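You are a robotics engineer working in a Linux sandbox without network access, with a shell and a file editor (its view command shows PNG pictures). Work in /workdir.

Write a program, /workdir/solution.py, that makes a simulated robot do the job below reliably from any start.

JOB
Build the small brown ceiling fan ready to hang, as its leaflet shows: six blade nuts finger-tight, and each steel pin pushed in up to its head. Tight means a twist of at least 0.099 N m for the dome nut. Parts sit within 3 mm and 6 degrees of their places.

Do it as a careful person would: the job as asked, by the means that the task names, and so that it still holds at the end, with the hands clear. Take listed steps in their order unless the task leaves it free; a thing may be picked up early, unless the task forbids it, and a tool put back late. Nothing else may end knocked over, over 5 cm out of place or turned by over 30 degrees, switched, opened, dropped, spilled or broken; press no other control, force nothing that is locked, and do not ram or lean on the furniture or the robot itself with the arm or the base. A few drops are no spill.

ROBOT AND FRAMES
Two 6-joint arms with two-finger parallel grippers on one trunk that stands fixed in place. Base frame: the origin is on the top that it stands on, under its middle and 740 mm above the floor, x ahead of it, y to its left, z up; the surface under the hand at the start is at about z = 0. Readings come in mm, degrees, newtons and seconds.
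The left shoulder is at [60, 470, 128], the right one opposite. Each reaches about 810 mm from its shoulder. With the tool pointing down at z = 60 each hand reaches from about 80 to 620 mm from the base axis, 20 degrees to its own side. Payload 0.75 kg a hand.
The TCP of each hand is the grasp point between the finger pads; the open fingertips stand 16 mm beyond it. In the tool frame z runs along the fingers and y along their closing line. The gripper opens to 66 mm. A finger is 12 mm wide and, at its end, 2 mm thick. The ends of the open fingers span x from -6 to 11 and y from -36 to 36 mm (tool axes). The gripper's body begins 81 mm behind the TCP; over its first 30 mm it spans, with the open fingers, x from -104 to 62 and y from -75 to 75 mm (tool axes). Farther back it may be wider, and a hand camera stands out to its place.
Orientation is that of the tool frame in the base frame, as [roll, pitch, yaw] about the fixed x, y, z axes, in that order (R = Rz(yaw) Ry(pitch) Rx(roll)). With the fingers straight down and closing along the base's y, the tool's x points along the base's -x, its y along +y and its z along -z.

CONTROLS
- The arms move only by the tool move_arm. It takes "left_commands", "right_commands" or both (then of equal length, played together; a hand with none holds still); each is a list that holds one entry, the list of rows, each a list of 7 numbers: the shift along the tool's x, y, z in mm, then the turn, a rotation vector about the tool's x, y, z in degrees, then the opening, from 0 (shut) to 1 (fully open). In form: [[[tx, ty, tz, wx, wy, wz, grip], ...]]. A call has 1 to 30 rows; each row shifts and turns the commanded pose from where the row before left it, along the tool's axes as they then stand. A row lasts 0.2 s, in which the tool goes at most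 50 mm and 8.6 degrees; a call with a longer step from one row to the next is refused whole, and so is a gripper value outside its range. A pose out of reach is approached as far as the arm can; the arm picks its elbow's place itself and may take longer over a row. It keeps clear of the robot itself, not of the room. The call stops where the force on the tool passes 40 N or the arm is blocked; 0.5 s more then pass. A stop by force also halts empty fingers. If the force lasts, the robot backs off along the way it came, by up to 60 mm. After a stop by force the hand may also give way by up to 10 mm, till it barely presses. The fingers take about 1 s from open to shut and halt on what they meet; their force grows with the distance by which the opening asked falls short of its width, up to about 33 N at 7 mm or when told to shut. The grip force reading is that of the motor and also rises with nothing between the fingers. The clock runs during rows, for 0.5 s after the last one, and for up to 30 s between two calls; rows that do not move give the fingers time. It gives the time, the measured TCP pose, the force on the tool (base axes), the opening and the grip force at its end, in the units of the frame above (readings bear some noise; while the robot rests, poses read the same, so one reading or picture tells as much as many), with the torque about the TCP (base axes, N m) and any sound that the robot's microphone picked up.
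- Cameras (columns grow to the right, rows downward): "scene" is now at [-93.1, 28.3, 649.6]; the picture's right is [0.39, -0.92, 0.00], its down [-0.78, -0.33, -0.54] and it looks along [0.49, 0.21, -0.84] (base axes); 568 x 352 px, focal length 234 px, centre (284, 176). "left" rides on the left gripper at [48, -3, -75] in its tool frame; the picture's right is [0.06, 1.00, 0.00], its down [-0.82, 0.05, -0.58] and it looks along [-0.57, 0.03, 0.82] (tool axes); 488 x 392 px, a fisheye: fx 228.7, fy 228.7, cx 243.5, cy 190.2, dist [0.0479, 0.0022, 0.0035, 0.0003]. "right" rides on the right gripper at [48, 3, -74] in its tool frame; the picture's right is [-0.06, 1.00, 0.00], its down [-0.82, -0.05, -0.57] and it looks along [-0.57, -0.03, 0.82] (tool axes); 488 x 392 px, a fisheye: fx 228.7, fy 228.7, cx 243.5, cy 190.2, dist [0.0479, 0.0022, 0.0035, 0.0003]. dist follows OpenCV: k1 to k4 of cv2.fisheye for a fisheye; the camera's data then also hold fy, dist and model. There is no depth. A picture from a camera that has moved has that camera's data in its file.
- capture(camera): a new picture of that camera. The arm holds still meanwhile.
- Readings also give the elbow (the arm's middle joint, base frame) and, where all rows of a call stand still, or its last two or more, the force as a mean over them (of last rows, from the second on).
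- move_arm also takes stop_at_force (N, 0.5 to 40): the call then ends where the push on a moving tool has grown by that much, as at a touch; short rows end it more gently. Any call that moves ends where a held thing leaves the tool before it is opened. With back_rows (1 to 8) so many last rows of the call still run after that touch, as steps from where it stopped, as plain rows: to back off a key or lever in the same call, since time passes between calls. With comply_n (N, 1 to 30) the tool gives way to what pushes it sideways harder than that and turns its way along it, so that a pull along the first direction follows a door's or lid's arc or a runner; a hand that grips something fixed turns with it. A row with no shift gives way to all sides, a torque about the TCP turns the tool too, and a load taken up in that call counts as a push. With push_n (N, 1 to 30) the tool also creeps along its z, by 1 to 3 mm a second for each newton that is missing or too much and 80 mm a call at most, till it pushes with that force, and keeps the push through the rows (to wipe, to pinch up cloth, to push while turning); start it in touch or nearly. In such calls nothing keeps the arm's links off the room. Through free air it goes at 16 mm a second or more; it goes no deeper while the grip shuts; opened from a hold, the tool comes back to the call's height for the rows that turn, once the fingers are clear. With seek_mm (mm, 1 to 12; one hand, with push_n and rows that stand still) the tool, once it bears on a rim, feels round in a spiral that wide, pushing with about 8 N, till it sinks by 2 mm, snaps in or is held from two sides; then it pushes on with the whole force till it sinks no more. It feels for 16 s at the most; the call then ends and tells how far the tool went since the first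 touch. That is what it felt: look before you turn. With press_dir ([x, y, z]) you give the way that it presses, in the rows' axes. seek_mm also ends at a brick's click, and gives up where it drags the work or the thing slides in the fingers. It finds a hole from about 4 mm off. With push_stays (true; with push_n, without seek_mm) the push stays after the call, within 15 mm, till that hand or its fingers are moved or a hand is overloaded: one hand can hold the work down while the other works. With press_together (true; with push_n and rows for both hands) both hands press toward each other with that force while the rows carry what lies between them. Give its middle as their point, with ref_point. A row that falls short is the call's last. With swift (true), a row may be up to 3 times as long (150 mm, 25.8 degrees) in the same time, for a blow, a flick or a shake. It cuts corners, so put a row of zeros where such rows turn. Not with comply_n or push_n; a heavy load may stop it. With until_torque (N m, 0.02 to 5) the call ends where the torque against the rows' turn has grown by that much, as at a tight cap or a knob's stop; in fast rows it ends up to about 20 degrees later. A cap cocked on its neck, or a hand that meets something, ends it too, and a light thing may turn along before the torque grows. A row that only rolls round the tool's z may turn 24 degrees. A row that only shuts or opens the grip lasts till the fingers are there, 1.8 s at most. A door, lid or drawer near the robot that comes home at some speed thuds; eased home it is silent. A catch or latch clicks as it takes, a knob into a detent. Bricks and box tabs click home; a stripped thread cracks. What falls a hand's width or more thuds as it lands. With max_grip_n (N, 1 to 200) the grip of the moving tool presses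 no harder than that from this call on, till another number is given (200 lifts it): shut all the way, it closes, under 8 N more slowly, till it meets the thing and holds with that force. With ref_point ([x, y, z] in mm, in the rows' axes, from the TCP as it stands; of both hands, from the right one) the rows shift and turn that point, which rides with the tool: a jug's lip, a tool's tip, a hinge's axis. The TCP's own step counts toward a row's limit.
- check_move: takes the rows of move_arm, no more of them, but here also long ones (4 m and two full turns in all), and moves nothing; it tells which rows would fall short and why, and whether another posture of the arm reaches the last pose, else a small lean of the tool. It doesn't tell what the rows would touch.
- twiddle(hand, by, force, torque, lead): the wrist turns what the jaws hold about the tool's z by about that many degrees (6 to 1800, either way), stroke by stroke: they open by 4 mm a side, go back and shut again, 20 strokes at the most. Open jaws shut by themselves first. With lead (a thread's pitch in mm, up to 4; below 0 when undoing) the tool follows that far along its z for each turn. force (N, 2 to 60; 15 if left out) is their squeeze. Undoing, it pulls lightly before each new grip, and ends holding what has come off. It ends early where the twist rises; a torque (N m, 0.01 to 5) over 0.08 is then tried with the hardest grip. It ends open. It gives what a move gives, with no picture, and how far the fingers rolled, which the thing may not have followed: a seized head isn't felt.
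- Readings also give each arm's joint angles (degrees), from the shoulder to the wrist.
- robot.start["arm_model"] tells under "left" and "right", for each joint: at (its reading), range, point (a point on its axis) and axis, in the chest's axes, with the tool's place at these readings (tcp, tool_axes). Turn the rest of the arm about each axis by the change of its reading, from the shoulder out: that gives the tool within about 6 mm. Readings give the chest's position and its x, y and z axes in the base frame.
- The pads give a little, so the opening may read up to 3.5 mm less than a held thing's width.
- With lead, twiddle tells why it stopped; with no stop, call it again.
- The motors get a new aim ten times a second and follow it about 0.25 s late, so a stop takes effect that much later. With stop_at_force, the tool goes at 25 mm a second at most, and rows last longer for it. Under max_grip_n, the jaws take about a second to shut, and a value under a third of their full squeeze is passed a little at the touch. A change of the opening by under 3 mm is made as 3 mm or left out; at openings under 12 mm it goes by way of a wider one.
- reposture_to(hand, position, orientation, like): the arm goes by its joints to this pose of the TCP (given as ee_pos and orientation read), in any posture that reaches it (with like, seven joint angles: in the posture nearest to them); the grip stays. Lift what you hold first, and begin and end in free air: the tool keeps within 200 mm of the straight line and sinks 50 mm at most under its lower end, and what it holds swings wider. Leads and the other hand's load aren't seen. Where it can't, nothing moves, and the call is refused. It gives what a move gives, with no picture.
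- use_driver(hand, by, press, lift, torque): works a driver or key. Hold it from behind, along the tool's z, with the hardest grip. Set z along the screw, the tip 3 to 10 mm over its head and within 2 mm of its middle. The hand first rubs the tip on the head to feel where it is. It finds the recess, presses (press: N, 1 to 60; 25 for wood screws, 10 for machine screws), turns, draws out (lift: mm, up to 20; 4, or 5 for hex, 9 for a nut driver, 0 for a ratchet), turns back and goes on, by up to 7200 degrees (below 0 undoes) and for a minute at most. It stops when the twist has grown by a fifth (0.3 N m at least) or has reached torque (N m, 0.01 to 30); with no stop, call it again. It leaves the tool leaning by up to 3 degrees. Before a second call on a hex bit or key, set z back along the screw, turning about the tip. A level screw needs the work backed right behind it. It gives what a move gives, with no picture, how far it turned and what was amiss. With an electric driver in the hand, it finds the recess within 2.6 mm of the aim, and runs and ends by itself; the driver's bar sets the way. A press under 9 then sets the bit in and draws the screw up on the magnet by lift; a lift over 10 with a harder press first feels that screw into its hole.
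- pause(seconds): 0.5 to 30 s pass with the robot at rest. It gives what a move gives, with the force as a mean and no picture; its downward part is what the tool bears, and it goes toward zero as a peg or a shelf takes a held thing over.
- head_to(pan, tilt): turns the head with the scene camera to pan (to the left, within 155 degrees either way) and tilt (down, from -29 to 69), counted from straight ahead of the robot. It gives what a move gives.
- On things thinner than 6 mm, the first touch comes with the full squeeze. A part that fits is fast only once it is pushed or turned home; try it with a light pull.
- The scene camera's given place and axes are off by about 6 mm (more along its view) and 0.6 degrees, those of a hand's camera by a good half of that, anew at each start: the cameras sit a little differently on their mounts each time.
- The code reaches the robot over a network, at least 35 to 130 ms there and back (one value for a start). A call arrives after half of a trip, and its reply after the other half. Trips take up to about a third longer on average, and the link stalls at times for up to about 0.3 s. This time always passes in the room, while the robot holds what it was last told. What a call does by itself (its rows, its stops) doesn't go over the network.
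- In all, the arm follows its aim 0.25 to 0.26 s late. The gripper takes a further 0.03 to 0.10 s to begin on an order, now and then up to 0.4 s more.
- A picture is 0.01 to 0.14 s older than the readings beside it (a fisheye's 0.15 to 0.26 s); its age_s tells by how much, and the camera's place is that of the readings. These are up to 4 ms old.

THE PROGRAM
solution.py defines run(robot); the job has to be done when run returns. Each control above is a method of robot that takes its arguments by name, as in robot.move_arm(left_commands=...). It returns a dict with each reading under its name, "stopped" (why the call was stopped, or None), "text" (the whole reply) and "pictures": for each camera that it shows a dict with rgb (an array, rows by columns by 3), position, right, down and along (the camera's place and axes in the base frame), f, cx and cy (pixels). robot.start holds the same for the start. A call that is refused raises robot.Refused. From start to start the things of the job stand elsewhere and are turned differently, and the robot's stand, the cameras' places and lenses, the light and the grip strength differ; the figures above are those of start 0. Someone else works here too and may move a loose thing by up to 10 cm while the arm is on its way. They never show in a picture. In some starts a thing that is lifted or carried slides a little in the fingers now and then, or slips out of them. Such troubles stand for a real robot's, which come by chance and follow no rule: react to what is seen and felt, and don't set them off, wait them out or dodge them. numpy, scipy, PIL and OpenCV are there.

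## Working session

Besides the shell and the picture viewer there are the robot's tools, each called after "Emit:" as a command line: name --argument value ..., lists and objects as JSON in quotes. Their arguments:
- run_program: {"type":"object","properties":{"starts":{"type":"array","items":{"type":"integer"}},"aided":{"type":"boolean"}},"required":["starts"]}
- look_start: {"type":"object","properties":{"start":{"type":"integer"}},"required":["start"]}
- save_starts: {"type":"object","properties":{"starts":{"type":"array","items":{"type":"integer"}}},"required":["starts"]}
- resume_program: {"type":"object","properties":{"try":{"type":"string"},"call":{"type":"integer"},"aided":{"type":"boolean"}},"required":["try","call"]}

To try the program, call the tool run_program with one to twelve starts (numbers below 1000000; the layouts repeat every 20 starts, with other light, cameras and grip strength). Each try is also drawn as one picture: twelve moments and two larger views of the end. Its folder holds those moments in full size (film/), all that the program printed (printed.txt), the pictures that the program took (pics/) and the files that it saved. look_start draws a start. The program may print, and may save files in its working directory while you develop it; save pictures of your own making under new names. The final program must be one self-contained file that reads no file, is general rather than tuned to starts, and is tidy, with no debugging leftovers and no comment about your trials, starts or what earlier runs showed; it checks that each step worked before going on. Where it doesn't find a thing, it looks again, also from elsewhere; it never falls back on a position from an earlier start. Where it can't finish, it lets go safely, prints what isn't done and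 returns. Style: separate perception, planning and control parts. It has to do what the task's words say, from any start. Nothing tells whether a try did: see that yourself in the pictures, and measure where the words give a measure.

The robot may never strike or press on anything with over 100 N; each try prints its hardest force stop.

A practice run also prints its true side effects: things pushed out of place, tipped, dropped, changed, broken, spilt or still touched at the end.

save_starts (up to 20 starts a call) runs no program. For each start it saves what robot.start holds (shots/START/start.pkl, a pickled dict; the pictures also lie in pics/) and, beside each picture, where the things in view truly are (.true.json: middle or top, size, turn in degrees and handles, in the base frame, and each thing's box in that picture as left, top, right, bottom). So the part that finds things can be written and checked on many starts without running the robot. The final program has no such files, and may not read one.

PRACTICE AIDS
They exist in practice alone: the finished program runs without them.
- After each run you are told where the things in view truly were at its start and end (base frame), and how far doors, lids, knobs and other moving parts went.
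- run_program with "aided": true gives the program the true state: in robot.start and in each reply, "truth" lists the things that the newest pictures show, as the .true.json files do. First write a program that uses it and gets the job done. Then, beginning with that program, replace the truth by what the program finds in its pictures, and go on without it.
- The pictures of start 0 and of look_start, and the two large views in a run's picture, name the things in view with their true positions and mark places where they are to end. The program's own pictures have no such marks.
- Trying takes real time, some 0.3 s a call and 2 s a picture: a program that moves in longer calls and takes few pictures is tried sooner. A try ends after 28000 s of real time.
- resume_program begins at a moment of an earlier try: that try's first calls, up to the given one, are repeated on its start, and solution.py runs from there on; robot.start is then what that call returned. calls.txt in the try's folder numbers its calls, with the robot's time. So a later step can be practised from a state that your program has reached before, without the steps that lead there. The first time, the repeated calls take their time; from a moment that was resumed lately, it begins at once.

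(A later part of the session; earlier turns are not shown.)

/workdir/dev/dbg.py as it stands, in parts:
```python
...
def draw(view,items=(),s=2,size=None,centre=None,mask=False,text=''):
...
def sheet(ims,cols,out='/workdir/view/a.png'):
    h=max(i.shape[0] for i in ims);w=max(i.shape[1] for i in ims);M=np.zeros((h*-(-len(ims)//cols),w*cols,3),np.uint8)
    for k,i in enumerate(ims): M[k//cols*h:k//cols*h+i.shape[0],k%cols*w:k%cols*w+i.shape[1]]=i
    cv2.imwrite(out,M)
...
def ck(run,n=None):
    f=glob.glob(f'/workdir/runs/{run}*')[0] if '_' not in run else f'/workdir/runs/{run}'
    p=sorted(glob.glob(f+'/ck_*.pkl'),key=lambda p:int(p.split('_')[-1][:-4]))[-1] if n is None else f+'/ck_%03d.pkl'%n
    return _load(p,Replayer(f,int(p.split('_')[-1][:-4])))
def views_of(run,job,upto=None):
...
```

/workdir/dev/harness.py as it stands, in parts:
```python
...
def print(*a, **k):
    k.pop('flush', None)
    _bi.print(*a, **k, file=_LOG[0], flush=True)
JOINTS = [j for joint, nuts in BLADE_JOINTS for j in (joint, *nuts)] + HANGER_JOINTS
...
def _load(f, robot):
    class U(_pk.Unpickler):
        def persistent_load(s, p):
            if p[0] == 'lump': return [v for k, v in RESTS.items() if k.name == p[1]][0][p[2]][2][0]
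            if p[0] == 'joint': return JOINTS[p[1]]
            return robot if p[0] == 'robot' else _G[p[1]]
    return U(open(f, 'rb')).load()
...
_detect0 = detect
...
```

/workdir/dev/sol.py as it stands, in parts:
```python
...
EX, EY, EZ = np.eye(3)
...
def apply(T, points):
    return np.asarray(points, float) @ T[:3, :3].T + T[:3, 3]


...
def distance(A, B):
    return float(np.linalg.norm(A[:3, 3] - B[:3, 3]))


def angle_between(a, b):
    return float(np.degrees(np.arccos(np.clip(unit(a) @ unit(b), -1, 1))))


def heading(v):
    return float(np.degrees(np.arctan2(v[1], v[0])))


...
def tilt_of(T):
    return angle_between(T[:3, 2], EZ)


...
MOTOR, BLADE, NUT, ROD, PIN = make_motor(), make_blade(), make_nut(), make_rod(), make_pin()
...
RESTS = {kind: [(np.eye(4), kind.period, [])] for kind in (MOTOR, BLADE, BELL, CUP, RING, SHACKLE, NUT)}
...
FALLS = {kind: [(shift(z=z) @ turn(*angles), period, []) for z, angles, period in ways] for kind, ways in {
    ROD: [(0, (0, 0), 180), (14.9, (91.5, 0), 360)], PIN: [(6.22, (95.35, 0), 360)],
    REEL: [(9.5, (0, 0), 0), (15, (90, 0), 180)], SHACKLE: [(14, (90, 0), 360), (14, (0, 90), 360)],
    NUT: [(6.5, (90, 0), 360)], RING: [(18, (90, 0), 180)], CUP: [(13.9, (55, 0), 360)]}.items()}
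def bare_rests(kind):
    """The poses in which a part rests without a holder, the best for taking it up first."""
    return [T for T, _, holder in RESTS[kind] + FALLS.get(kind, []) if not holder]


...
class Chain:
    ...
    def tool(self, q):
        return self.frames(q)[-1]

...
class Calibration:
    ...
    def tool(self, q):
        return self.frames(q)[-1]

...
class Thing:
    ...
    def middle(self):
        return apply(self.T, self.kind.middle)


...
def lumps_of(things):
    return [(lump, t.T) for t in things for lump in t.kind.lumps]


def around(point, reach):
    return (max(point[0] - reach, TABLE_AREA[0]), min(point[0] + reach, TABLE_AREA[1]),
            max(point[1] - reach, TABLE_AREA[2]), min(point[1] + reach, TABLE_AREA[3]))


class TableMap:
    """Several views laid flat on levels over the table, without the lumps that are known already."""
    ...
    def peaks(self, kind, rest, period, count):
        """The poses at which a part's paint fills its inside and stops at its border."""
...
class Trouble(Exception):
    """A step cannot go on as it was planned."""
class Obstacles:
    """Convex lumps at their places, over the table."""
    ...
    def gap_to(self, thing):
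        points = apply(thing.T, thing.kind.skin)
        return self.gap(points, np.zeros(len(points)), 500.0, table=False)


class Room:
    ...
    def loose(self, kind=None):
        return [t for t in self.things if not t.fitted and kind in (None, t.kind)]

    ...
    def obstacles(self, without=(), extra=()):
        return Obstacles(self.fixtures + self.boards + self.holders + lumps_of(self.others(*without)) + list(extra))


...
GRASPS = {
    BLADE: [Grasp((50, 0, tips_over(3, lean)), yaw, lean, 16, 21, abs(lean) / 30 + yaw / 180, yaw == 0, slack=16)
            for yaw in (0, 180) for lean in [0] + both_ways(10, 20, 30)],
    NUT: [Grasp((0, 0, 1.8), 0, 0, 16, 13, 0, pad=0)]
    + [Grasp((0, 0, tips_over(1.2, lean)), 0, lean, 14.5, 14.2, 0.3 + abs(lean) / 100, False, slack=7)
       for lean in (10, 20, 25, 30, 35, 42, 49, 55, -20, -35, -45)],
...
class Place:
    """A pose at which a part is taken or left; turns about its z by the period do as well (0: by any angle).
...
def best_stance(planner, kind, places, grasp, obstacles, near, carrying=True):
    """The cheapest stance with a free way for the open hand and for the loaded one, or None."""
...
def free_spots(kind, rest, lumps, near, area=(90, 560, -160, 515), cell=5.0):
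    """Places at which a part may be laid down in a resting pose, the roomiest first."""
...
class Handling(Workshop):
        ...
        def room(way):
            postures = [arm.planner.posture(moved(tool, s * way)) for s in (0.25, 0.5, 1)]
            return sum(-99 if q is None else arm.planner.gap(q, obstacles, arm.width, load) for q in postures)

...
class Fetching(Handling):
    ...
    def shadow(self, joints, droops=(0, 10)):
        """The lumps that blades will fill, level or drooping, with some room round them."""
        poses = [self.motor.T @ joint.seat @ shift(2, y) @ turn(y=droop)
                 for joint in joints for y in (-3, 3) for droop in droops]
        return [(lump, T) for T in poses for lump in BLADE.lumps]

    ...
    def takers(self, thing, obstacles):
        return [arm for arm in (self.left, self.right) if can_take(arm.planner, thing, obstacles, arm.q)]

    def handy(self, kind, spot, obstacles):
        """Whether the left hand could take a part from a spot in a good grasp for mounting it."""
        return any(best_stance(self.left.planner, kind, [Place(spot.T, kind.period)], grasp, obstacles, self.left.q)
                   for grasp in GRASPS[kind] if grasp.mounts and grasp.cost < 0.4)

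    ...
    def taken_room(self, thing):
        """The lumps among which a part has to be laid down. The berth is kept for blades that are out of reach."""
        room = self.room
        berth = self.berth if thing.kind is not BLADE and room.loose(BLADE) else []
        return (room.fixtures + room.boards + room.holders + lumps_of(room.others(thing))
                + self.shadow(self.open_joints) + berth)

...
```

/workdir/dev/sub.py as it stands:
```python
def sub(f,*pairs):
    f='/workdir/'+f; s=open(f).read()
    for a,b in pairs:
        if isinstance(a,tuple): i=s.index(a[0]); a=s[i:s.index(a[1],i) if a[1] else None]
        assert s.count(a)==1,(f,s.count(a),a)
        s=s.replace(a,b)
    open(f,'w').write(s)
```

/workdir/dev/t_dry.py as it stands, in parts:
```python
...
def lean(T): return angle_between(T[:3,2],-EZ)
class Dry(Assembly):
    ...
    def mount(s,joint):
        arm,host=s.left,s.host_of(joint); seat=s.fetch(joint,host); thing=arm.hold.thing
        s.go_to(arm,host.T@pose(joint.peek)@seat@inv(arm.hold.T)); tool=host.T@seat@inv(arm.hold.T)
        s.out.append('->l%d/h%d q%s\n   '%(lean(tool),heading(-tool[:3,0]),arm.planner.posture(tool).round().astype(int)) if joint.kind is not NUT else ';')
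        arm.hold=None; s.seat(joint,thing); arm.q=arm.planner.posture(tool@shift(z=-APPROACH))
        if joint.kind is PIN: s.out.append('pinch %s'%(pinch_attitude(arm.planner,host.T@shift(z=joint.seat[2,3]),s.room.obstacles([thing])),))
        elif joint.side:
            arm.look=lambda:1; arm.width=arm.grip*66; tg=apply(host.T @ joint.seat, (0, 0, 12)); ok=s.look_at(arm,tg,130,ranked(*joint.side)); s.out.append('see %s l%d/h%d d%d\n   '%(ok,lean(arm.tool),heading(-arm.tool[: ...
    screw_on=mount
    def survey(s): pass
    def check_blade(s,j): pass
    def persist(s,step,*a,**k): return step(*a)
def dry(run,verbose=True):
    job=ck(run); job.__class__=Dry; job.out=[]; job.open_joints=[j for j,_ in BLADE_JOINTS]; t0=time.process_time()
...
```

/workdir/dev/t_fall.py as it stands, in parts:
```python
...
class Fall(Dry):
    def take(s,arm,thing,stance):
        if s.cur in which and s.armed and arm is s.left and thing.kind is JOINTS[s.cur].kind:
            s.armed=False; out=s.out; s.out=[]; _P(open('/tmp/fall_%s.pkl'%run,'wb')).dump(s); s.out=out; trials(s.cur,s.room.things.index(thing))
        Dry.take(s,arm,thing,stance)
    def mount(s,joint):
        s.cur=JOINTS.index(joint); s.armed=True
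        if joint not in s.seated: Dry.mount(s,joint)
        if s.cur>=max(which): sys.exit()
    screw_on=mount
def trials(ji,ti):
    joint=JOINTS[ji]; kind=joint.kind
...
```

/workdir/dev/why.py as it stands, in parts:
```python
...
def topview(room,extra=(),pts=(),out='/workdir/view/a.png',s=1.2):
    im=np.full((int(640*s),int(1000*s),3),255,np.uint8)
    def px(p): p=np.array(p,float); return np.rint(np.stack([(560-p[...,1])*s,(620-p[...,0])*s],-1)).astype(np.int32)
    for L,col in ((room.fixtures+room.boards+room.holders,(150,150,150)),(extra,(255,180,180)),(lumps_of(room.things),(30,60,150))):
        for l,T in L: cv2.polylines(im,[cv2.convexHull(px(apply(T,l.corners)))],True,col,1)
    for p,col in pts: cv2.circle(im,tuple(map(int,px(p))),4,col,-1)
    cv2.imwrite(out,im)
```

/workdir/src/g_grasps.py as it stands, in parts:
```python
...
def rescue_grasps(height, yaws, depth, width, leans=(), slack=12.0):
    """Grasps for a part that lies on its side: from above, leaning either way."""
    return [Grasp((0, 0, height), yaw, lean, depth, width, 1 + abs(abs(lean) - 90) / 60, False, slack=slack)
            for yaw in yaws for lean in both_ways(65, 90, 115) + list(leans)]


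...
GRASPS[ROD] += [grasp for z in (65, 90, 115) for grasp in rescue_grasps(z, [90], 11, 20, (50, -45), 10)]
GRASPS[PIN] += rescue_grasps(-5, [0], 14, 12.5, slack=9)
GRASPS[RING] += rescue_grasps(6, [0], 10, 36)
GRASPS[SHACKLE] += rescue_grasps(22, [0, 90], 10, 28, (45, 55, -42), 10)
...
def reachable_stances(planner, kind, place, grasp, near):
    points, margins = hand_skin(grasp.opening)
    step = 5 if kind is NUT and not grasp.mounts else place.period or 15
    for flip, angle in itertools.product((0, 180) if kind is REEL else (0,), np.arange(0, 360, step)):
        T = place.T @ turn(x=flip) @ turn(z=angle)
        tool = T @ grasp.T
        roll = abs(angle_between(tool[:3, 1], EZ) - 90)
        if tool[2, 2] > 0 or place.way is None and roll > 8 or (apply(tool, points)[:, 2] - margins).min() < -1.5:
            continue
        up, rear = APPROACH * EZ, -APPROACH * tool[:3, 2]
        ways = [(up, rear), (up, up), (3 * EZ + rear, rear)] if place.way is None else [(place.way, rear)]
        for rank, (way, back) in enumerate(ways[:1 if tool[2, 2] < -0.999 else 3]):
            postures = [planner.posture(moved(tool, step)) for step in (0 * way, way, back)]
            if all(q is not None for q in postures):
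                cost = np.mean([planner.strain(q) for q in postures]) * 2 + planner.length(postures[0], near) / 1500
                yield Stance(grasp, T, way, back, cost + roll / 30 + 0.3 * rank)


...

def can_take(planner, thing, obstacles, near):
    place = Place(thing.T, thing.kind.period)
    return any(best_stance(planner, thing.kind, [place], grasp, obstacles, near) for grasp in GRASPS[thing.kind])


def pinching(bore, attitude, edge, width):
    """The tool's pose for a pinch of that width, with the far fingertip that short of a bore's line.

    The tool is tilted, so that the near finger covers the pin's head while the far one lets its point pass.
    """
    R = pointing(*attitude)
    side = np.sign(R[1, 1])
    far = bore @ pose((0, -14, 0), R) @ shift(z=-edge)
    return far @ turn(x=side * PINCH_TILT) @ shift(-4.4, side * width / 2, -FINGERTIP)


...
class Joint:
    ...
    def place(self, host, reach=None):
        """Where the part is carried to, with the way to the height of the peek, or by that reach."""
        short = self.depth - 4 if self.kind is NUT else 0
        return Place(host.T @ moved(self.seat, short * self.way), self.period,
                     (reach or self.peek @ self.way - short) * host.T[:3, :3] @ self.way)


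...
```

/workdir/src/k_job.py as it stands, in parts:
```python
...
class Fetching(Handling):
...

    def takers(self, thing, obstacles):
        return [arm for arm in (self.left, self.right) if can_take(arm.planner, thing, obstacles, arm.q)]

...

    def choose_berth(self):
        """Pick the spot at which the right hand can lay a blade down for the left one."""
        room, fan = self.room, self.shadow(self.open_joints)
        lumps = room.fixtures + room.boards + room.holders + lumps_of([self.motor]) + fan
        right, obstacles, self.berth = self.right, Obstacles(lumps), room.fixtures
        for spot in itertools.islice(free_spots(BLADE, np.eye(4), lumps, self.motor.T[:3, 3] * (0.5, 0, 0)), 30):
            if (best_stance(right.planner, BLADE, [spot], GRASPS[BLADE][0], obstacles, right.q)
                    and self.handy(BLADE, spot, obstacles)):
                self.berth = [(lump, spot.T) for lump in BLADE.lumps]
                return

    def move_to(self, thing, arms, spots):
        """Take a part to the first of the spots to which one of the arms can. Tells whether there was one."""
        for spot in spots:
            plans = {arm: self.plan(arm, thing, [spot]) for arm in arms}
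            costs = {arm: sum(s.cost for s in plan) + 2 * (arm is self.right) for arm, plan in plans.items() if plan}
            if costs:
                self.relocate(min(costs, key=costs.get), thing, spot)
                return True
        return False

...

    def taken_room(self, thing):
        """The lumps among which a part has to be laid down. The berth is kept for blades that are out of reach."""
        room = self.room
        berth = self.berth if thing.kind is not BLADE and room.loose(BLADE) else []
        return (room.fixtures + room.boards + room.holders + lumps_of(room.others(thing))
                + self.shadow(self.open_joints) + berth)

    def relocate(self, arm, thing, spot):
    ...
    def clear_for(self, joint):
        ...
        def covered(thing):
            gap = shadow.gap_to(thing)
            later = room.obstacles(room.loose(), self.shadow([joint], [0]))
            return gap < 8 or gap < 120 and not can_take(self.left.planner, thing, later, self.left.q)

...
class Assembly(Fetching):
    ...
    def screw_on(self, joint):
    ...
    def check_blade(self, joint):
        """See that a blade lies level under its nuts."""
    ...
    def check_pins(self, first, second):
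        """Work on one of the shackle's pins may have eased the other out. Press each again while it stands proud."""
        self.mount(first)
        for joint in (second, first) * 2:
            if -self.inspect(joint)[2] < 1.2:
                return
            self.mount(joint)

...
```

```bash
cd /workdir && pkill -f t_fall.py; ls /tmp/fail_*; cat > /tmp/w.py <<'EOF'
__name__='x'
exec(open('/workdir/dev/t_dry.py').read())
class Fall(Dry): pass
for f in sys.argv[1:]:
    job=_load(f,None); ji=int(f.split('_')[-2]); t=job.room.loose(JOINTS[ji].kind)[0]
    obs=job.room.obstacles([t])
    print(f,t.middle,[a.side for a in job.takers(t,obs)])
    for arm in (job.left,job.right):
        print(arm.side,[(round(angle_between(g.T[:3,2],-EZ)*np.sign(g.T[0,2])),round(lean(s.tool)),round(heading(-s.tool[:3,0]))) for g in GRASPS[t.kind] for s in [best_stance(arm.planner,t.kind,[Place(t.T,t.kind.period)],g,obs,arm.q)] if s])
    lumps = job.taken_room(t) + lumps_of([t]); later = job.room.obstacles([t], job.shadow(job.open_joints, [0]))
    best,*fallen=bare_rests(t.kind)
    S=list(itertools.islice(free_spots(t.kind,best,lumps,t.T[:3,3]),40)); print([(int(s.T[0,3]),int(s.T[1,3]),int(job.handy(t.kind,s,later))) for s in S])
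    S=list(itertools.islice(free_spots(t.kind,fallen[0],lumps,t.T[:3,3]),40)); print([(int(s.T[0,3]),int(s.T[1,3]),int(heading(s.T[:3,0]))) for s in S])
topview(job.room,job.shadow(job.open_joints)+job.berth,[(t.middle,(0,0,255))])
EOF
export OPENBLAS_NUM_THREADS=1; python /tmp/w.py /tmp/fail_029_start21_1_45.pkl /tmp/fail_029_start21_4_62.pkl /tmp/fail_029_start23_2_45.pkl
```

```text
/tmp/fail_029_start21_1_45.pkl
/tmp/fail_029_start21_4_134.pkl
/tmp/fail_029_start21_4_62.pkl
/tmp/fail_029_start23_2_117.pkl
/tmp/fail_029_start23_2_189.pkl
/tmp/fail_029_start23_2_261.pkl
/tmp/fail_029_start23_2_45.pkl
/tmp/fail_029_start23_9_100.pkl
/tmp/fail_029_start21_1_45.pkl [460.42 279.62   6.5 ] ['left']
left [(-65, 25, 136), (90, 0, -44), (-90, 5, 136), (115, 25, -42), (-77, 14, 135), (103, 13, -44), (-103, 14, 137), (90, 5, -134), (90, 10, 46)]
right []
[(470, 190, 1), (470, 90, 1), (340, 380, 1), (150, 250, 1), (480, 150, 1), (150, 340, 0), (150, -100, 1), (220, 60, 1), (480, 230, 1), (310, 360, 1), (140, 290, 1), (180, 370, 0), (180, 230, 1), (370, 360, 0), (480, 50, 0), (220, 220, 0), (460, 470, 0), (500, 470, 1), (300, 20, 1), (340, 420, 1), (440, 210, 0), (260, 40, 1), (180, 70, 0), (310, 260, 0), (130, 70, 1), (500, 10, 0), (450, 120, 0), (330, 460, 0), (500, 280, 0), (500, 120, 0), (330, 0, 0), (130, 220, 0), (350, 260, 0), (130, -70, 1), (400, 380, 0), (260, 230, 0), (440, 70, 0), (530, 450, 1), (190, 410, 0), (200, 480, 0)]
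[(470, 190, 89), (480, 190, -135), (470, 200, 0), (470, 200, 45), (480, 190, -89), (470, 200, -45), (470, 190, 135), (470, 100, 89), (340, 380, 0), (480, 100, -135), (470, 140, 45), (340, 370, 135), (470, 190, 180), (470, 90, 0), (340, 380, -45), (480, 110, -89), (150, 250, 0), (470, 100, 45), (470, 90, -45), (470, 90, 135), (150, 240, 135), (330, 380, 45), (140, 260, 45), (480, 150, -89), (480, 160, -45), (340, 370, 180), (480, 160, 0), (470, 150, 89), (160, 250, -45), (150, 260, -89), (350, 370, -135), (150, 240, 180), (140, 260, 89), (480, 150, -135), (350, 370, -89), (470, 80, 180), (340, 370, 89), (160, 240, -135), (140, 330, 45), (140, 330, 89)]
/tmp/fail_029_start21_4_62.pkl [460.05 133.29   6.5 ] ['left']
left [(-77, 13, 152), (90, 30, -118)]
right []
[(470, 200, 1), (480, 70, 1), (150, 250, 1), (150, -100, 1), (340, 380, 1), (220, 60, 0), (150, 340, 0), (490, 170, 1), (180, 230, 1), (140, 290, 1), (490, 30, 0), (450, 90, 0), (310, 360, 1), (300, 20, 1), (180, 370, 0), (220, 220, 0), (490, 230, 0), (190, -110, 0), (260, 40, 1), (370, 360, 0), (180, 70, 0), (490, 110, 1), (330, 0, 0), (130, 70, 0), (460, 470, 0), (500, 470, 1), (390, -120, 0), (230, -120, 0), (450, 170, 0), (500, -10, 0), (340, 420, 1), (310, 260, 0), (130, -70, 1), (490, 270, 0), (130, 220, 0), (420, 70, 0), (430, 210, 0), (520, -120, 0), (350, 30, 0), (350, 260, 0)]
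[(470, 200, 0), (470, 190, 135), (470, 200, 45), (480, 200, -135), (480, 200, -89), (470, 200, 89), (470, 200, -45), (480, 80, -45), (480, 80, 0), (150, 250, 0), (480, 70, -135), (470, 190, 180), (470, 70, 135), (150, 240, 135), (470, 80, 45), (140, 250, 45), (340, 380, 0), (480, 70, -89), (340, 370, 135), (160, 250, -45), (480, 70, 89), (150, 250, -89), (220, 60, 0), (340, 380, -45), (150, -100, 0), (150, 240, 180), (480, 70, 180), (220, 60, 45), (140, 250, 89), (330, 380, 45), (150, -90, -45), (160, 240, -135), (220, 60, -45), (150, -100, 45), (220, 50, 135), (340, 370, 180), (150, -110, 135), (150, -100, -89), (220, 60, -89), (140, -100, 89)]
/tmp/fail_029_start23_2_45.pkl [472.75  79.64   6.5 ] ['left', 'right']
left [(90, 0, -44), (103, 13, -44), (90, 5, -134), (90, 0, 46)]
right [(90, 30, 46)]
[(480, 150, 1), (480, 190, 1), (290, 290, 1), (220, 60, 1), (150, -100, 1), (190, 370, 0), (490, 230, 1), (500, 120, 1), (500, 40, 0), (330, 310, 1), (320, 10, 0), (220, 450, 0), (260, 40, 1), (190, -110, 0), (450, 210, 0), (220, 350, 1), (260, 310, 1), (460, 120, 1), (210, 410, 0), (180, 70, 0), (270, 260, 1), (510, 80, 0), (500, 270, 0), (130, 70, 0), (150, 350, 0), (510, -10, 0), (360, 340, 0), (320, 270, 0), (510, 170, 0), (130, -70, 1), (260, 470, 1), (440, 90, 0), (450, 170, 0), (250, 230, 0), (520, -130, 0), (230, 200, 0), (350, -20, 0), (230, 100, 0), (470, 470, 0), (510, 470, 1)]
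[(480, 150, 89), (470, 200, 45), (490, 150, -135), (480, 150, 0), (480, 150, 45), (480, 200, -135), (490, 150, -89), (480, 200, -89), (480, 140, 135), (480, 200, -45), (480, 190, 0), (470, 200, 89), (480, 150, -45), (300, 300, -45), (470, 200, 135), (480, 140, 180), (280, 290, 45), (290, 290, -89), (310, 300, 0), (480, 180, 180), (280, 290, 89), (290, 290, -135), (220, 70, -45), (220, 70, 0), (310, 290, 180), (290, 280, 135), (150, -100, 0), (200, 370, -135), (190, 380, 45), (200, 380, -45), (200, 370, 0), (200, 370, -89), (220, 60, 45), (150, -90, -45), (220, 60, 89), (150, -100, 45), (190, 370, 89), (220, 60, -135), (150, -110, 135), (220, 50, 135)]
```

View /workdir/view/a.png

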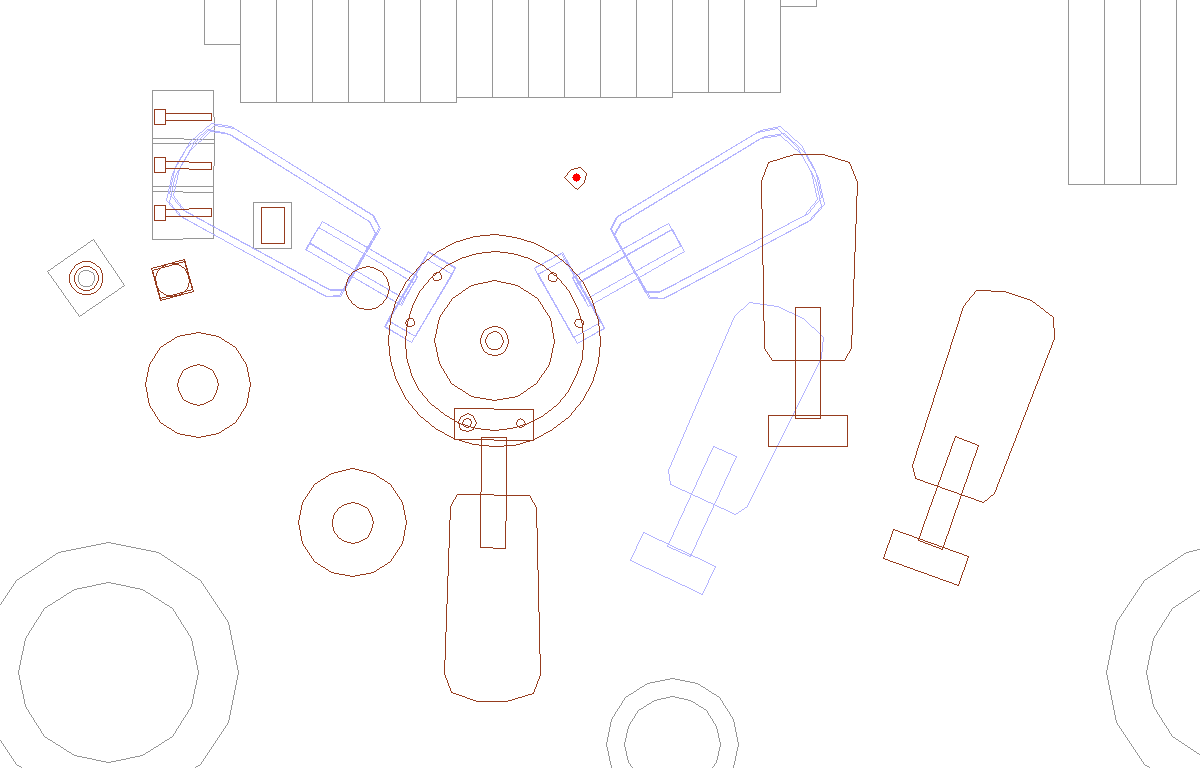

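```bash
cd /workdir && cat > /tmp/e4.py <<'EOF'
exec(open('dev/sub.py').read())
sub('src/g_grasps.py',
("step = 5 if kind is NUT and not grasp.mounts else place.period or 15","step = 5 if kind is NUT and place.period and not grasp.mounts else place.period or 15"),
(("def can_take(","def pinching("),'''def stances_at(planner, kind, places, obstacles, near, grasps=None):
    """The best stance for each grasp that can be had at one of the places."""
    for grasp in GRASPS[kind] if grasps is None else grasps:
        options = (best_stance(planner, kind, [place], grasp, obstacles, near) for place in places)
        yield from itertools.islice(filter(None, options), 1)


def ways_to_take(planner, thing, obstacles, near):
    return stances_at(planner, thing.kind, [Place(thing.T, thing.kind.period)], obstacles, near)


'''))
sub('src/k_job.py',
(("    def takers(","    def choose_berth("),'''    def holds(self, thing, obstacles):
        """Pairs of an arm and a stance in which it can take a part."""
        return ((arm, s) for arm in (self.left, self.right) for s in ways_to_take(arm.planner, thing, obstacles, arm.q))

    def handy(self, kind, spot, obstacles):
        """Whether the left hand could take a part from a spot in a good grasp for mounting it."""
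        grasps = [grasp for grasp in GRASPS[kind] if grasp.mounts and grasp.cost < 0.4]
        return any(stances_at(self.left.planner, kind, [Place(spot.T, kind.period)], obstacles, self.left.q, grasps))

'''),
(("    def move_to(","    def taken_room("),'''    def move_to(self, thing, holds, spots):
        """Take a part to the first of the spots that one of the holds allows. Tells whether there was one."""
        obstacles = self.room.obstacles([thing])
        for spot in spots if holds else ():
            options = [(first.cost + last.cost + 2 * (arm is self.right), arm) for arm, first in holds
                       for last in stances_at(arm.planner, thing.kind, [spot], obstacles, arm.q, [first.grasp])]
            if options:
                self.relocate(min(options, key=lambda option: option[0])[1], thing, spot)
                return True
        return False

    def park(self, thing, depth=0):
        """Move a part to a free spot from which the left arm can take it, and stand it up if it has fallen.

        A fallen part may have to be turned round as it lies first, or what keeps the hands off it moved away.
        """
        room, kind, arm = self.room, thing.kind, self.left
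        holds = list(self.holds(thing, room.obstacles([thing])))
        lumps = self.taken_room(thing) + lumps_of([thing] if kind is not BLADE else [])
        later = room.obstacles([thing], self.shadow(self.open_joints, [0]) if kind is not BLADE else ())
        best, *fallen = bare_rests(kind)

        def handy_spots():
            spots = itertools.islice(free_spots(kind, best, lumps, thing.T[:3, 3]), 40)
            return (spot for spot in spots if self.handy(kind, spot, later))

        if self.move_to(thing, holds, handy_spots()):
            return
        if holds and fallen and tilt_of(thing.T) > 30:
            grasps = [s.grasp for s in stances_at(arm.planner, kind, list(handy_spots()), later, arm.q)]
            rest = min(fallen, key=lambda T: np.abs(np.abs(T[2, :3]) - np.abs(thing.T[2, :3])).sum())
            spots = itertools.islice(free_spots(kind, rest, lumps, thing.T[:3, 3]), 250)
            if self.move_to(thing, holds, (spot for spot in spots
                                           if any(stances_at(arm.planner, kind, [spot], later, arm.q, grasps)))):
                return
        others = sorted((t for t in room.loose() if t is not thing), key=lambda t: distance(t.T, thing.T))
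        for rank, other in enumerate(others if depth < 2 else []):
            if holds:
                hinders = kind is BLADE and other.kind is not BLADE and Obstacles(self.berth).gap_to(other) < 12
            else:
                hinders = rank < 5 and any(self.holds(thing, room.obstacles([thing, other])))
            if hinders:
                return self.park(other, depth + 1)
        raise Trouble(f"no way to move the {kind.name} aside")

'''),
("gap < 120 and not can_take(self.left.planner, thing, later, self.left.q)","gap < 120 and not any(ways_to_take(self.left.planner, thing, later, self.left.q))"),
)
sub('dev/t_dry.py',("arm.look=lambda:1; arm.width","arm.look=int; arm.width"),("    def check_blade(s,j): pass\n","    def check_blade(s,j): pass\n    def check_pins(s,*a): pass\n"),
("    screw_on=mount\n","    def screw_on(s,joint):\n        if joint not in s.seated: s.mount(joint)\n"))
sub('dev/t_fall.py',("    screw_on=mount\n",""))
EOF
python /tmp/e4.py; rm /tmp/fail_*; export OPENBLAS_NUM_THREADS=1; (timeout 550 python dev/t_fall.py 029_start21 1 4 10 13 14 17 > /tmp/f1.txt 2>&1 &) ; timeout 550 python dev/t_fall.py 029_start23 2 9 12 15 16 > /tmp/f2.txt 2>&1; sleep 25; cat /tmp/f1.txt /tmp/f2.txt
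```

```text
1 nut tilt89 yaw45 at(460,279) gap20 OK 12s l:nut(460,279)l12/h-44 c1.5 ->put(142,260) l:nut(142,260)l35/h176 c2.4 ->put(150,-100) l:nut(150,-100)l0/h165 c1.5 ;
1 nut tilt89 yaw117 at(452,274) gap29 OK 12s l:nut(452,274)l0/h-152 c1.2 ->put(142,260) l:nut(142,260)l35/h176 c2.4 ->put(150,-100) l:nut(150,-100)l0/h165 c1.5 ;
1 nut tilt89 yaw189 at(482,252) gap36 OK 3s l:nut(482,252)l35/h96 c2.1 ->put(470,190) l:nut(470,190)l0/h-135 c0.3 ;
1 nut tilt89 yaw261 at(450,267) gap35 OK 12s l:nut(450,267)l4/h-98 c1.7 ->put(142,260) l:nut(142,260)l35/h176 c2.3 ->put(150,-100) l:nut(150,-100)l0/h165 c1.5 ;
1 nut tilt89 yaw333 at(458,241) gap58 OK 13s l:nut(458,241)l0/h-116 c1.2 ->put(142,250) l:nut(142,250)l40/h-180 c2.3 ->put(150,-100) l:nut(150,-100)l0/h180 c1.6 ;
4 nut tilt89 yaw62 at(460,133) gap41 OK 11s l:nut(460,133)l30/h-117 c3.4 ->put(220,52) l:nut(220,52)l35/h-86 c3.0 ->put(150,-100) l:nut(150,-100)l0/h165 c1.5 ;
4 nut tilt89 yaw134 at(463,152) gap44 OK 10s l:nut(463,152)l13/h-134 c2.0 ->put(220,52) l:nut(220,52)l35/h-86 c3.1 ->put(150,-100) l:nut(150,-100)l0/h165 c1.5 ;
4 nut tilt89 yaw206 at(473,143) gap47 OK 10s l:nut(473,143)l4/h-153 c1.8 ->put(220,52) l:nut(220,52)l35/h-86 c3.0 ->put(150,-100) l:nut(150,-100)l0/h165 c1.5 ;
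4 nut tilt89 yaw278 at(451,106) gap39 OK 15s l:nut(451,106)l13/h-173 c1.9 ->put(322,9) l:nut(322,9)l41/h175 c1.2 ->put(150,-100) l:nut(150,-100)l0/h165 c1.5 ;
4 nut tilt89 yaw350 at(470,104) gap50 OK 11s l:nut(470,104)l0/h170 c1.9 ->put(220,52) l:nut(220,52)l35/h-86 c3.0 ->put(150,-100) l:nut(150,-100)l0/h165 c1.5 ;
10 pin tilt95 yaw9 at(465,329) gap4 FAIL 1s 
10 pin tilt95 yaw81 at(486,453) gap20 OK 2s l:shac(399,425)l24/h3 c0.9 ->put(210,40) l:pin(486,453)l24/h-8 c2.9
10 pin tilt95 yaw153 at(474,462) gap10 OK 2s l:pin(474,462)l5/h63 c1.6 ->put(260,0) l:pin(260,0)l24/h-44 c1.1
2 nut tilt89 yaw45 at(472,79) gap55 OK 12s l:nut(472,79)l0/h45 c2.6 ->put(214,64) l:nut(214,64)l34/h-135 c1.0 ->put(150,-100) l:nut(150,-100)l0/h165 c1.5 ;
2 nut tilt89 yaw117 at(464,74) gap51 OK 12s l:nut(464,74)l4/h-62 c2.0 ->put(214,64) l:nut(214,64)l34/h-135 c1.1 ->put(150,-100) l:nut(150,-100)l0/h165 c1.5 ;
2 nut tilt89 yaw189 at(494,52) gap35 OK 12s l:nut(494,52)l13/h-81 c1.9 ->put(214,64) l:nut(214,64)l34/h-135 c1.2 ->put(150,-100) l:nut(150,-100)l0/h165 c1.5 ;
2 nut tilt89 yaw261 at(462,67) gap53 OK 13s l:nut(462,67)l4/h-98 c2.7 ->put(214,64) l:nut(214,64)l34/h-135 c1.0 ->put(150,-100) l:nut(150,-100)l0/h165 c1.5 ;
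2 nut tilt89 yaw333 at(471,41) gap57 OK 3s r:nut(471,41)l40/h-116 c1.9 ->put(480,110) l:nut(480,110)l0/h-165 c0.7 ;
9 rod tilt0 yaw62 at(422,519) gap8 OK 1s l:rod(422,519)l11/h89 c0.3
9 rod tilt91 yaw28 at(310,505) gap11 OK 2s l:rod(310,505)l26/h118 c1.9 ->put(200,370) l:rod(200,370)l11/h-90 c0.5
9 rod tilt91 yaw100 at(374,274) gap16 FAIL 1s 
9 rod tilt91 yaw172 at(264,443) gap4 OK 3s l:cup (299,395)l45/h75 c0.3 ->put(280,-50) l:rod(264,443)l41/h82 c2.8 ->put(310,300) l:rod(310,300)l11/h-90 c0.2
9 rod tilt91 yaw244 at(461,514) gap12 OK 2s l:rod(461,514)l26/h154 c2.0 ->put(290,-10) l:rod(290,-10)l11/h-90 c0.4
9 rod tilt91 yaw316 at(346,509) gap6 OK 5s l:rod(346,509)l23/h46 c2.8 ->put(244,-70) r:rod(244,-70)l26/h180 c1.9 ->put(150,10) l:rod(150,10)l11/h-90 c0.4
12 trim ring tilt89 yaw34 at(199,68) gap37 OK 1s l:trim(199,68)l32/h-55 c1.6
12 trim ring tilt89 yaw106 at(253,21) gap47 OK 11s l:trim(253,21)l0/h-163 c1.4 ->put(185,-24) l:trim(185,-24)l32/h-135 c4.5
12 trim ring tilt89 yaw178 at(243,85) gap19 FAIL 1s 
12 trim ring tilt89 yaw250 at(191,57) gap41 FAIL 1s 
12 trim ring tilt89 yaw322 at(227,79) gap31 OK 2s l:trim(227,79)l36/h-127 c0.5
15 pin tilt95 yaw50 at(525,461) gap11 OK 0s l:pin(525,461)l30/h-39 c0.3
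15 pin tilt95 yaw122 at(503,356) gap10 FAIL 0s 
15 pin tilt95 yaw194 at(487,469) gap12 OK 1s l:pin(487,469)l30/h-75 c1.7 ->put(330,385) l:pin(330,385)l30/h-89 c0.9
15 pin tilt95 yaw266 at(492,469) gap28 OK 1s l:pin(492,469)l5/h-3 c1.5 ->put(330,385) l:pin(330,385)l30/h-89 c0.8
15 pin tilt95 yaw338 at(463,459) gap2 OK 0s l:pin(463,459)l30/h-111 c0.3
16 reel tilt0 yaw42 at(242,429) gap65 OK 1s l:reel(242,429)l45/h-122 c1.2
16 reel tilt89 yaw51 at(204,454) gap23 FAIL 0s 
16 reel tilt89 yaw123 at(216,447) gap34 OK 0s l:reel(216,447)l44/h33 c0.6
16 reel tilt89 yaw195 at(235,457) gap50 OK 1s l:reel(235,457)l45/h-74 c0.8
16 reel tilt89 yaw267 at(235,453) gap58 OK 0s l:reel(235,453)l25/h-2 c0.7
16 reel tilt89 yaw339 at(208,474) gap23 FAIL 0s 
```

```bash
cd /workdir && sleep 45; tail -n +13 /tmp/f1.txt; pgrep -f t_fall
```

```text
10 pin tilt95 yaw153 at(474,462) gap10 OK 2s l:pin(474,462)l5/h63 c1.6 ->put(260,0) l:pin(260,0)l24/h-44 c1.1
10 pin tilt95 yaw225 at(466,451) gap2 FAIL 0s 
10 pin tilt95 yaw297 at(440,464) gap15 OK 1s l:pin(440,464)l30/h-152 c1.1
13 cup canopy tilt54 yaw28 at(243,414) gap56 OK 1s l:cup (243,414)l0/h-61 c0.9
13 cup canopy tilt54 yaw100 at(247,418) gap56 OK 1s l:cup (247,418)l0/h10 c1.0
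13 cup canopy tilt54 yaw172 at(267,426) gap45 OK 1s l:cup (267,426)l0/h82 c0.9
13 cup canopy tilt54 yaw244 at(287,412) gap53 OK 1s l:cup (287,412)l0/h154 c2.0
13 cup canopy tilt54 yaw316 at(279,448) gap40 OK 1s l:cup (279,448)l0/h-133 c0.8
14 shackle tilt89 yaw33 at(378,396) gap17 OK 4s l:shac(378,396)l0/h-56 c1.3 ->put(270,399) l:shac(270,399)l24/h-90 c1.9 ->put(290,300) l:shac(290,300)l34/h180 c1.0
14 shackle tilt89 yaw105 at(380,412) gap10 OK 4s l:shac(380,412)l0/h-164 c1.5 ->put(270,379) l:shac(270,379)l24/h-90 c2.0 ->put(230,280) l:shac(230,280)l24/h155 c2.0
14 shackle tilt89 yaw177 at(395,413) gap6 OK 1s l:shac(395,413)l34/h87 c2.6 ->put(320,340) l:shac(320,340)l34/h180 c1.4
14 shackle tilt89 yaw249 at(334,408) gap48 OK 4s l:shac(334,408)l0/h-20 c1.3 ->put(278,308) l:shac(278,308)l24/h-135 c2.8 ->put(320,410) l:shac(320,410)l24/h0 c1.9
14 shackle tilt89 yaw321 at(416,449) gap3 FAIL 0s 
14 shackle tilt89 yaw26 at(402,437) gap2 OK 6s l:shac(402,437)l25/h26 c4.2 ->put(300,399) l:shac(300,399)l47/h90 c2.9 ->put(240,300) l:shac(240,300)l34/h-155 c0.4
14 shackle tilt89 yaw98 at(397,418) gap4 OK 1s l:shac(397,418)l44/h98 c1.1
14 shackle tilt89 yaw170 at(381,421) gap9 OK 3s l:shac(381,421)l0/h-9 c1.5 ->put(260,390) l:shac(260,390)l24/h0 c1.8 ->put(230,290) l:shac(230,290)l34/h-130 c0.4
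14 shackle tilt89 yaw242 at(394,346) gap4 FAIL 0s 
14 shackle tilt89 yaw314 at(385,418) gap6 OK 3s l:shac(385,418)l0/h-45 c1.4 ->put(260,430) l:shac(260,430)l34/h0 c2.1 ->put(240,340) l:shac(240,340)l34/h180 c0.9
17 pin tilt95 yaw63 at(517,445) gap5 OK 1s l:pin(517,445)l30/h-26 c1.0
17 pin tilt95 yaw135 at(503,451) gap2 FAIL 0s 
17 pin tilt95 yaw207 at(512,460) gap10 OK 1s l:pin(512,460)l5/h117 c3.0 ->put(340,385) l:pin(340,385)l30/h-90 c0.4
17 pin tilt95 yaw279 at(503,453) gap19 OK 1s l:pin(503,453)l5/h9 c1.8 ->put(340,385) l:pin(340,385)l30/h-89 c0.7
17 pin tilt95 yaw351 at(463,482) gap29 OK 1s l:pin(463,482)l30/h-98 c0.6
```

```bash
cd /workdir && python - <<'EOF'
exec(open('dev/sub.py').read())
sub('src/g_grasps.py',("GRASPS[PIN] += rescue_grasps(-5, [0], 14, 12.5, slack=9)\n","GRASPS[PIN] += rescue_grasps(-5, [0], 14, 12.5, slack=9) + rescue_grasps(20, [0], 14.5, 6, slack=10)\n"))
EOF
cat > /tmp/s.py <<'EOF'
exec(open('/workdir/dev/dbg.py').read())
import builtins; print=builtins.print
run,kind,n0=sys.argv[1],eval(sys.argv[2]),int(sys.argv[3])
job=ck(run); V=[v for v in views_of(run,job) if v.n>n0]; room=job.room
tr=[t for t in V[-1].truth+V[0].truth+V[1].truth if kind.name in t['name'] and t['centre'][2]<60]; print([(t['centre'],t['yaw'],t['tilt']) for t in tr],[v.n for v in V])
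near=np.array(eval(sys.argv[4]),float)
th=min(room.loose(kind),key=lambda t:np.linalg.norm(t.middle[:2]-near[:2])); room.things.remove(th)
ims=[]
for W,area in ((V[:2],around(near,120+kind.radius)),(V[:3],around(near,120+kind.radius)),(V[1:5],None)):
    if area is None: area=around(apply(F[0].T,kind.middle),15+1.3*kind.radius)
    t0=time.process_time(); F=_detect0(kind,W,room.things,2,area,room.fixtures+room.boards,True,0.4)
    print([v.n for v in W],' | '.join('%s tilt%.0f yaw%.0f m%.2f s%.2f c%.2f n%d'%(apply(f.T,kind.middle),tilt_of(f.T),heading(f.T[:3,2]),f.merit,f.support,f.contrast,f.count) for f in F),'%.1fs'%(time.process_time()-t0))
sheet([draw(v,[(kind.mesh,F[0].T)],3,130,apply(F[0].T,kind.middle)) for v in V[:5]],5)
EOF
export OPENBLAS_NUM_THREADS=1; python /tmp/s.py 029_start25 SHACKLE 282 '(372,404,0)'; cp view/a.png view/b.png; grep -n "left the tool" runs/029_start29/log.txt; grep -A12 "left the tool" runs/029_start29/log.txt | tail -12 | cut -c1-150
```

```text
[([402.0, 435.0, 14.0], 71.0, 90), ([402.0, 435.0, 14.0], 71.0, 90), ([402.0, 435.0, 14.0], 71.0, 90)] [288, 291, 293, 297, 299, 301]
[288, 291] [399.26 442.96  14.  ] tilt90 yaw47 m1.50 s0.86 c0.56 n312 | [406.27 441.1   14.  ] tilt90 yaw-98 m0.84 s0.38 c0.15 n316 5.9s
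[288, 291, 293] [398.58 442.39  14.  ] tilt90 yaw47 m1.42 s0.75 c0.44 n670 | [402.36 435.49  14.  ] tilt90 yaw17 m0.78 s0.33 c0.11 n716 8.2s
[291, 293, 297, 299] [398.57 442.35  14.  ] tilt90 yaw47 m1.40 s0.75 c0.44 n822 | [403.72 434.44  14.  ] tilt90 yaw17 m0.84 s0.31 c0.17 n809 4.8s
385:   #344 move_arm: stopped in row 10 (left hand): the held thing left the tool; the commanded pose is now the measured one
386:trouble: the left arm was stopped: stopped in row 10 (left hand): the held thing left the tool; the commanded pose is now the measured one
> withdraw left  @344
> search pin [518.31 407.19  58.07]  @347
detect pin (516,482)m1.86
> mount pin#17  @354
> take left pin(516,482,14) lean29/h91  @354
   #356 see_loose s0.33 n104 c0.12  moved(tool axes) [ 0.75 -2.65 -0.59 -2.77  0.09 -4.78]
trouble: the pin is not where it was
> withdraw left  @356
> search pin [516.63 482.95  14.3 ]  @358
detect pin (519,483)m1.33
> mount pin#17  @363
> take left pin(519,483,14) lean29/h89  @363
```

View /workdir/view/b.png

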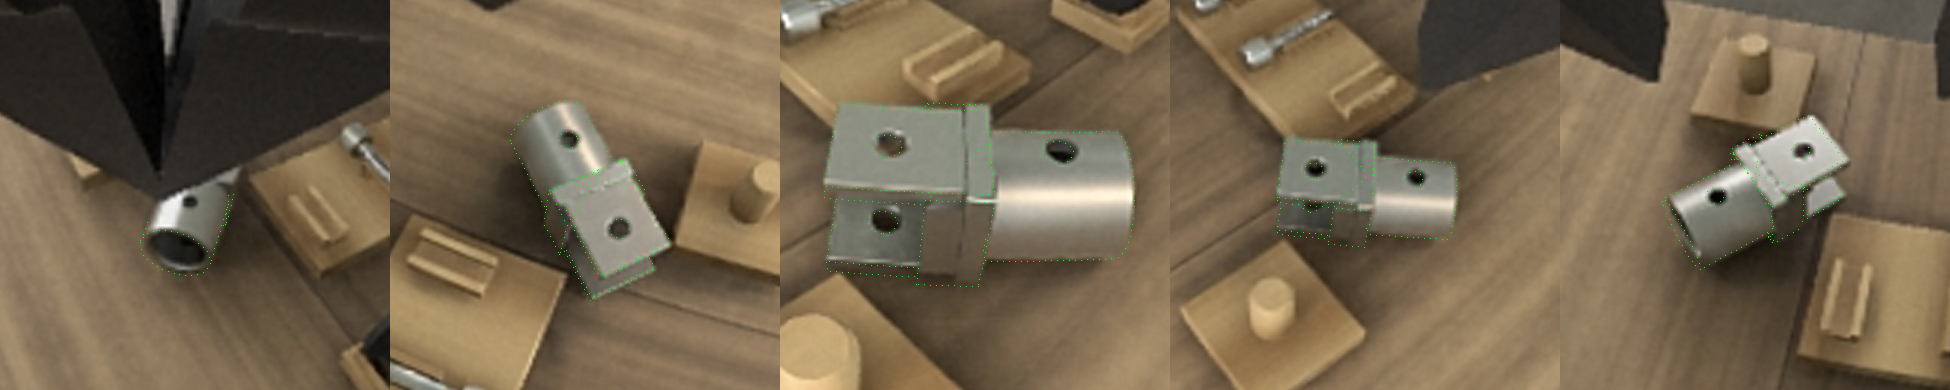

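```bash
cd /workdir && export OPENBLAS_NUM_THREADS=1; python /tmp/s.py 029_start29 PIN 344 '(518,407,0)'
```

```text
[([516.0, 486.0, 5.0], -155.0, 84), ([516.0, 486.0, 5.0], -155.0, 84), ([516.0, 486.0, 5.0], -155.0, 84)] [352, 354, 356, 360, 363, 366]
[352, 354] [515.93 483.31  14.3 ] tilt90 yaw91 m1.84 s0.87 c0.98 n79 | [516.8  480.56   4.89] tilt95 yaw91 m1.81 s0.89 c0.96 n77 1.1s
[352, 354, 356] [395.82 536.21  14.3 ] tilt90 yaw134 m1.25 s0.57 c0.51 n25 | [553.68 558.2    6.05] tilt89 yaw91 m1.23 s0.74 c0.57 n20 1.4s
[354, 356, 360, 363]  1.3sTraceback (most recent call last):
  File "/tmp/s.py", line 13, in <module>
    sheet([draw(v,[(kind.mesh,F[0].T)],3,130,apply(F[0].T,kind.middle)) for v in V[:5]],5)
                              ~^^^
IndexError: list index out of range
```

View /workdir/view/a.png

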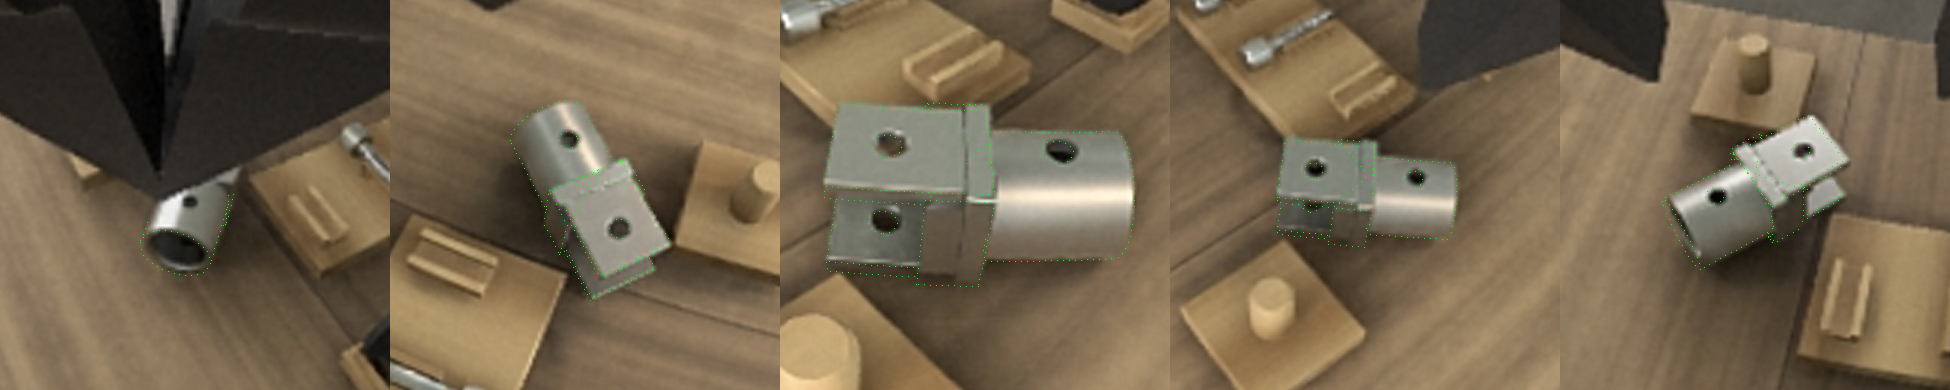

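```bash
cd /workdir && export OPENBLAS_NUM_THREADS=1; cat > /tmp/s2.py <<'EOF'
exec(open('/workdir/dev/dbg.py').read())
import builtins; print=builtins.print
run='029_start29'; job=ck(run); V=[v for v in views_of(run,job) if v.n>344]; room=job.room; kind=PIN
room.things.remove(room.loose(PIN)[0])
F=_detect0(PIN,V[:2],room.things,2,around((518,407),144),room.fixtures+room.boards,True,0.4)
sheet([draw(v,[(PIN.mesh,F[1].T)],3,130,apply(F[1].T,PIN.middle),text=v.n) for v in V[:6]]+[draw(v,[],3,130,apply(F[1].T,PIN.middle),mask=True) for v in V[:6]],6)
table=TableMap(V[:3],lumps_of(room.things)+room.fixtures+room.boards,around((518,407),144),2.0,63)
for rest,period,_ in RESTS[PIN]+FALLS[PIN]: print([(round(s,2),apply(T,PIN.middle).round()) for s,T,_ in table.peaks(PIN,rest,period,5)])
print([ (l.corners.min(0),l.corners.max(0)) for l,_ in room.boards][-3:])
EOF
python /tmp/s2.py
```

```text
[(np.float32(0.98), array([385., 531.,  14.])), (np.float32(0.88), array([388., 522.,  14.])), (np.float32(0.84), array([402., 527.,  14.])), (np.float32(0.82), array([382., 525.,  14.])), (np.float32(0.68), array([586., 553.,  14.]))]
[(np.float32(1.0), array([374., 547.,   5.])), (np.float32(1.0), array([382., 547.,   5.])), (np.float32(0.94), array([512., 531.,   5.])), (np.float32(0.89), array([516., 531.,   5.])), (np.float32(0.83), array([610., 545.,   5.]))]
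[(array([739., 360.,   0.]), array([939., 390., 310.])), (array([739., 390.,   0.]), array([939., 420., 310.])), (array([739., 420.,   0.]), array([939., 450., 310.]))]
```

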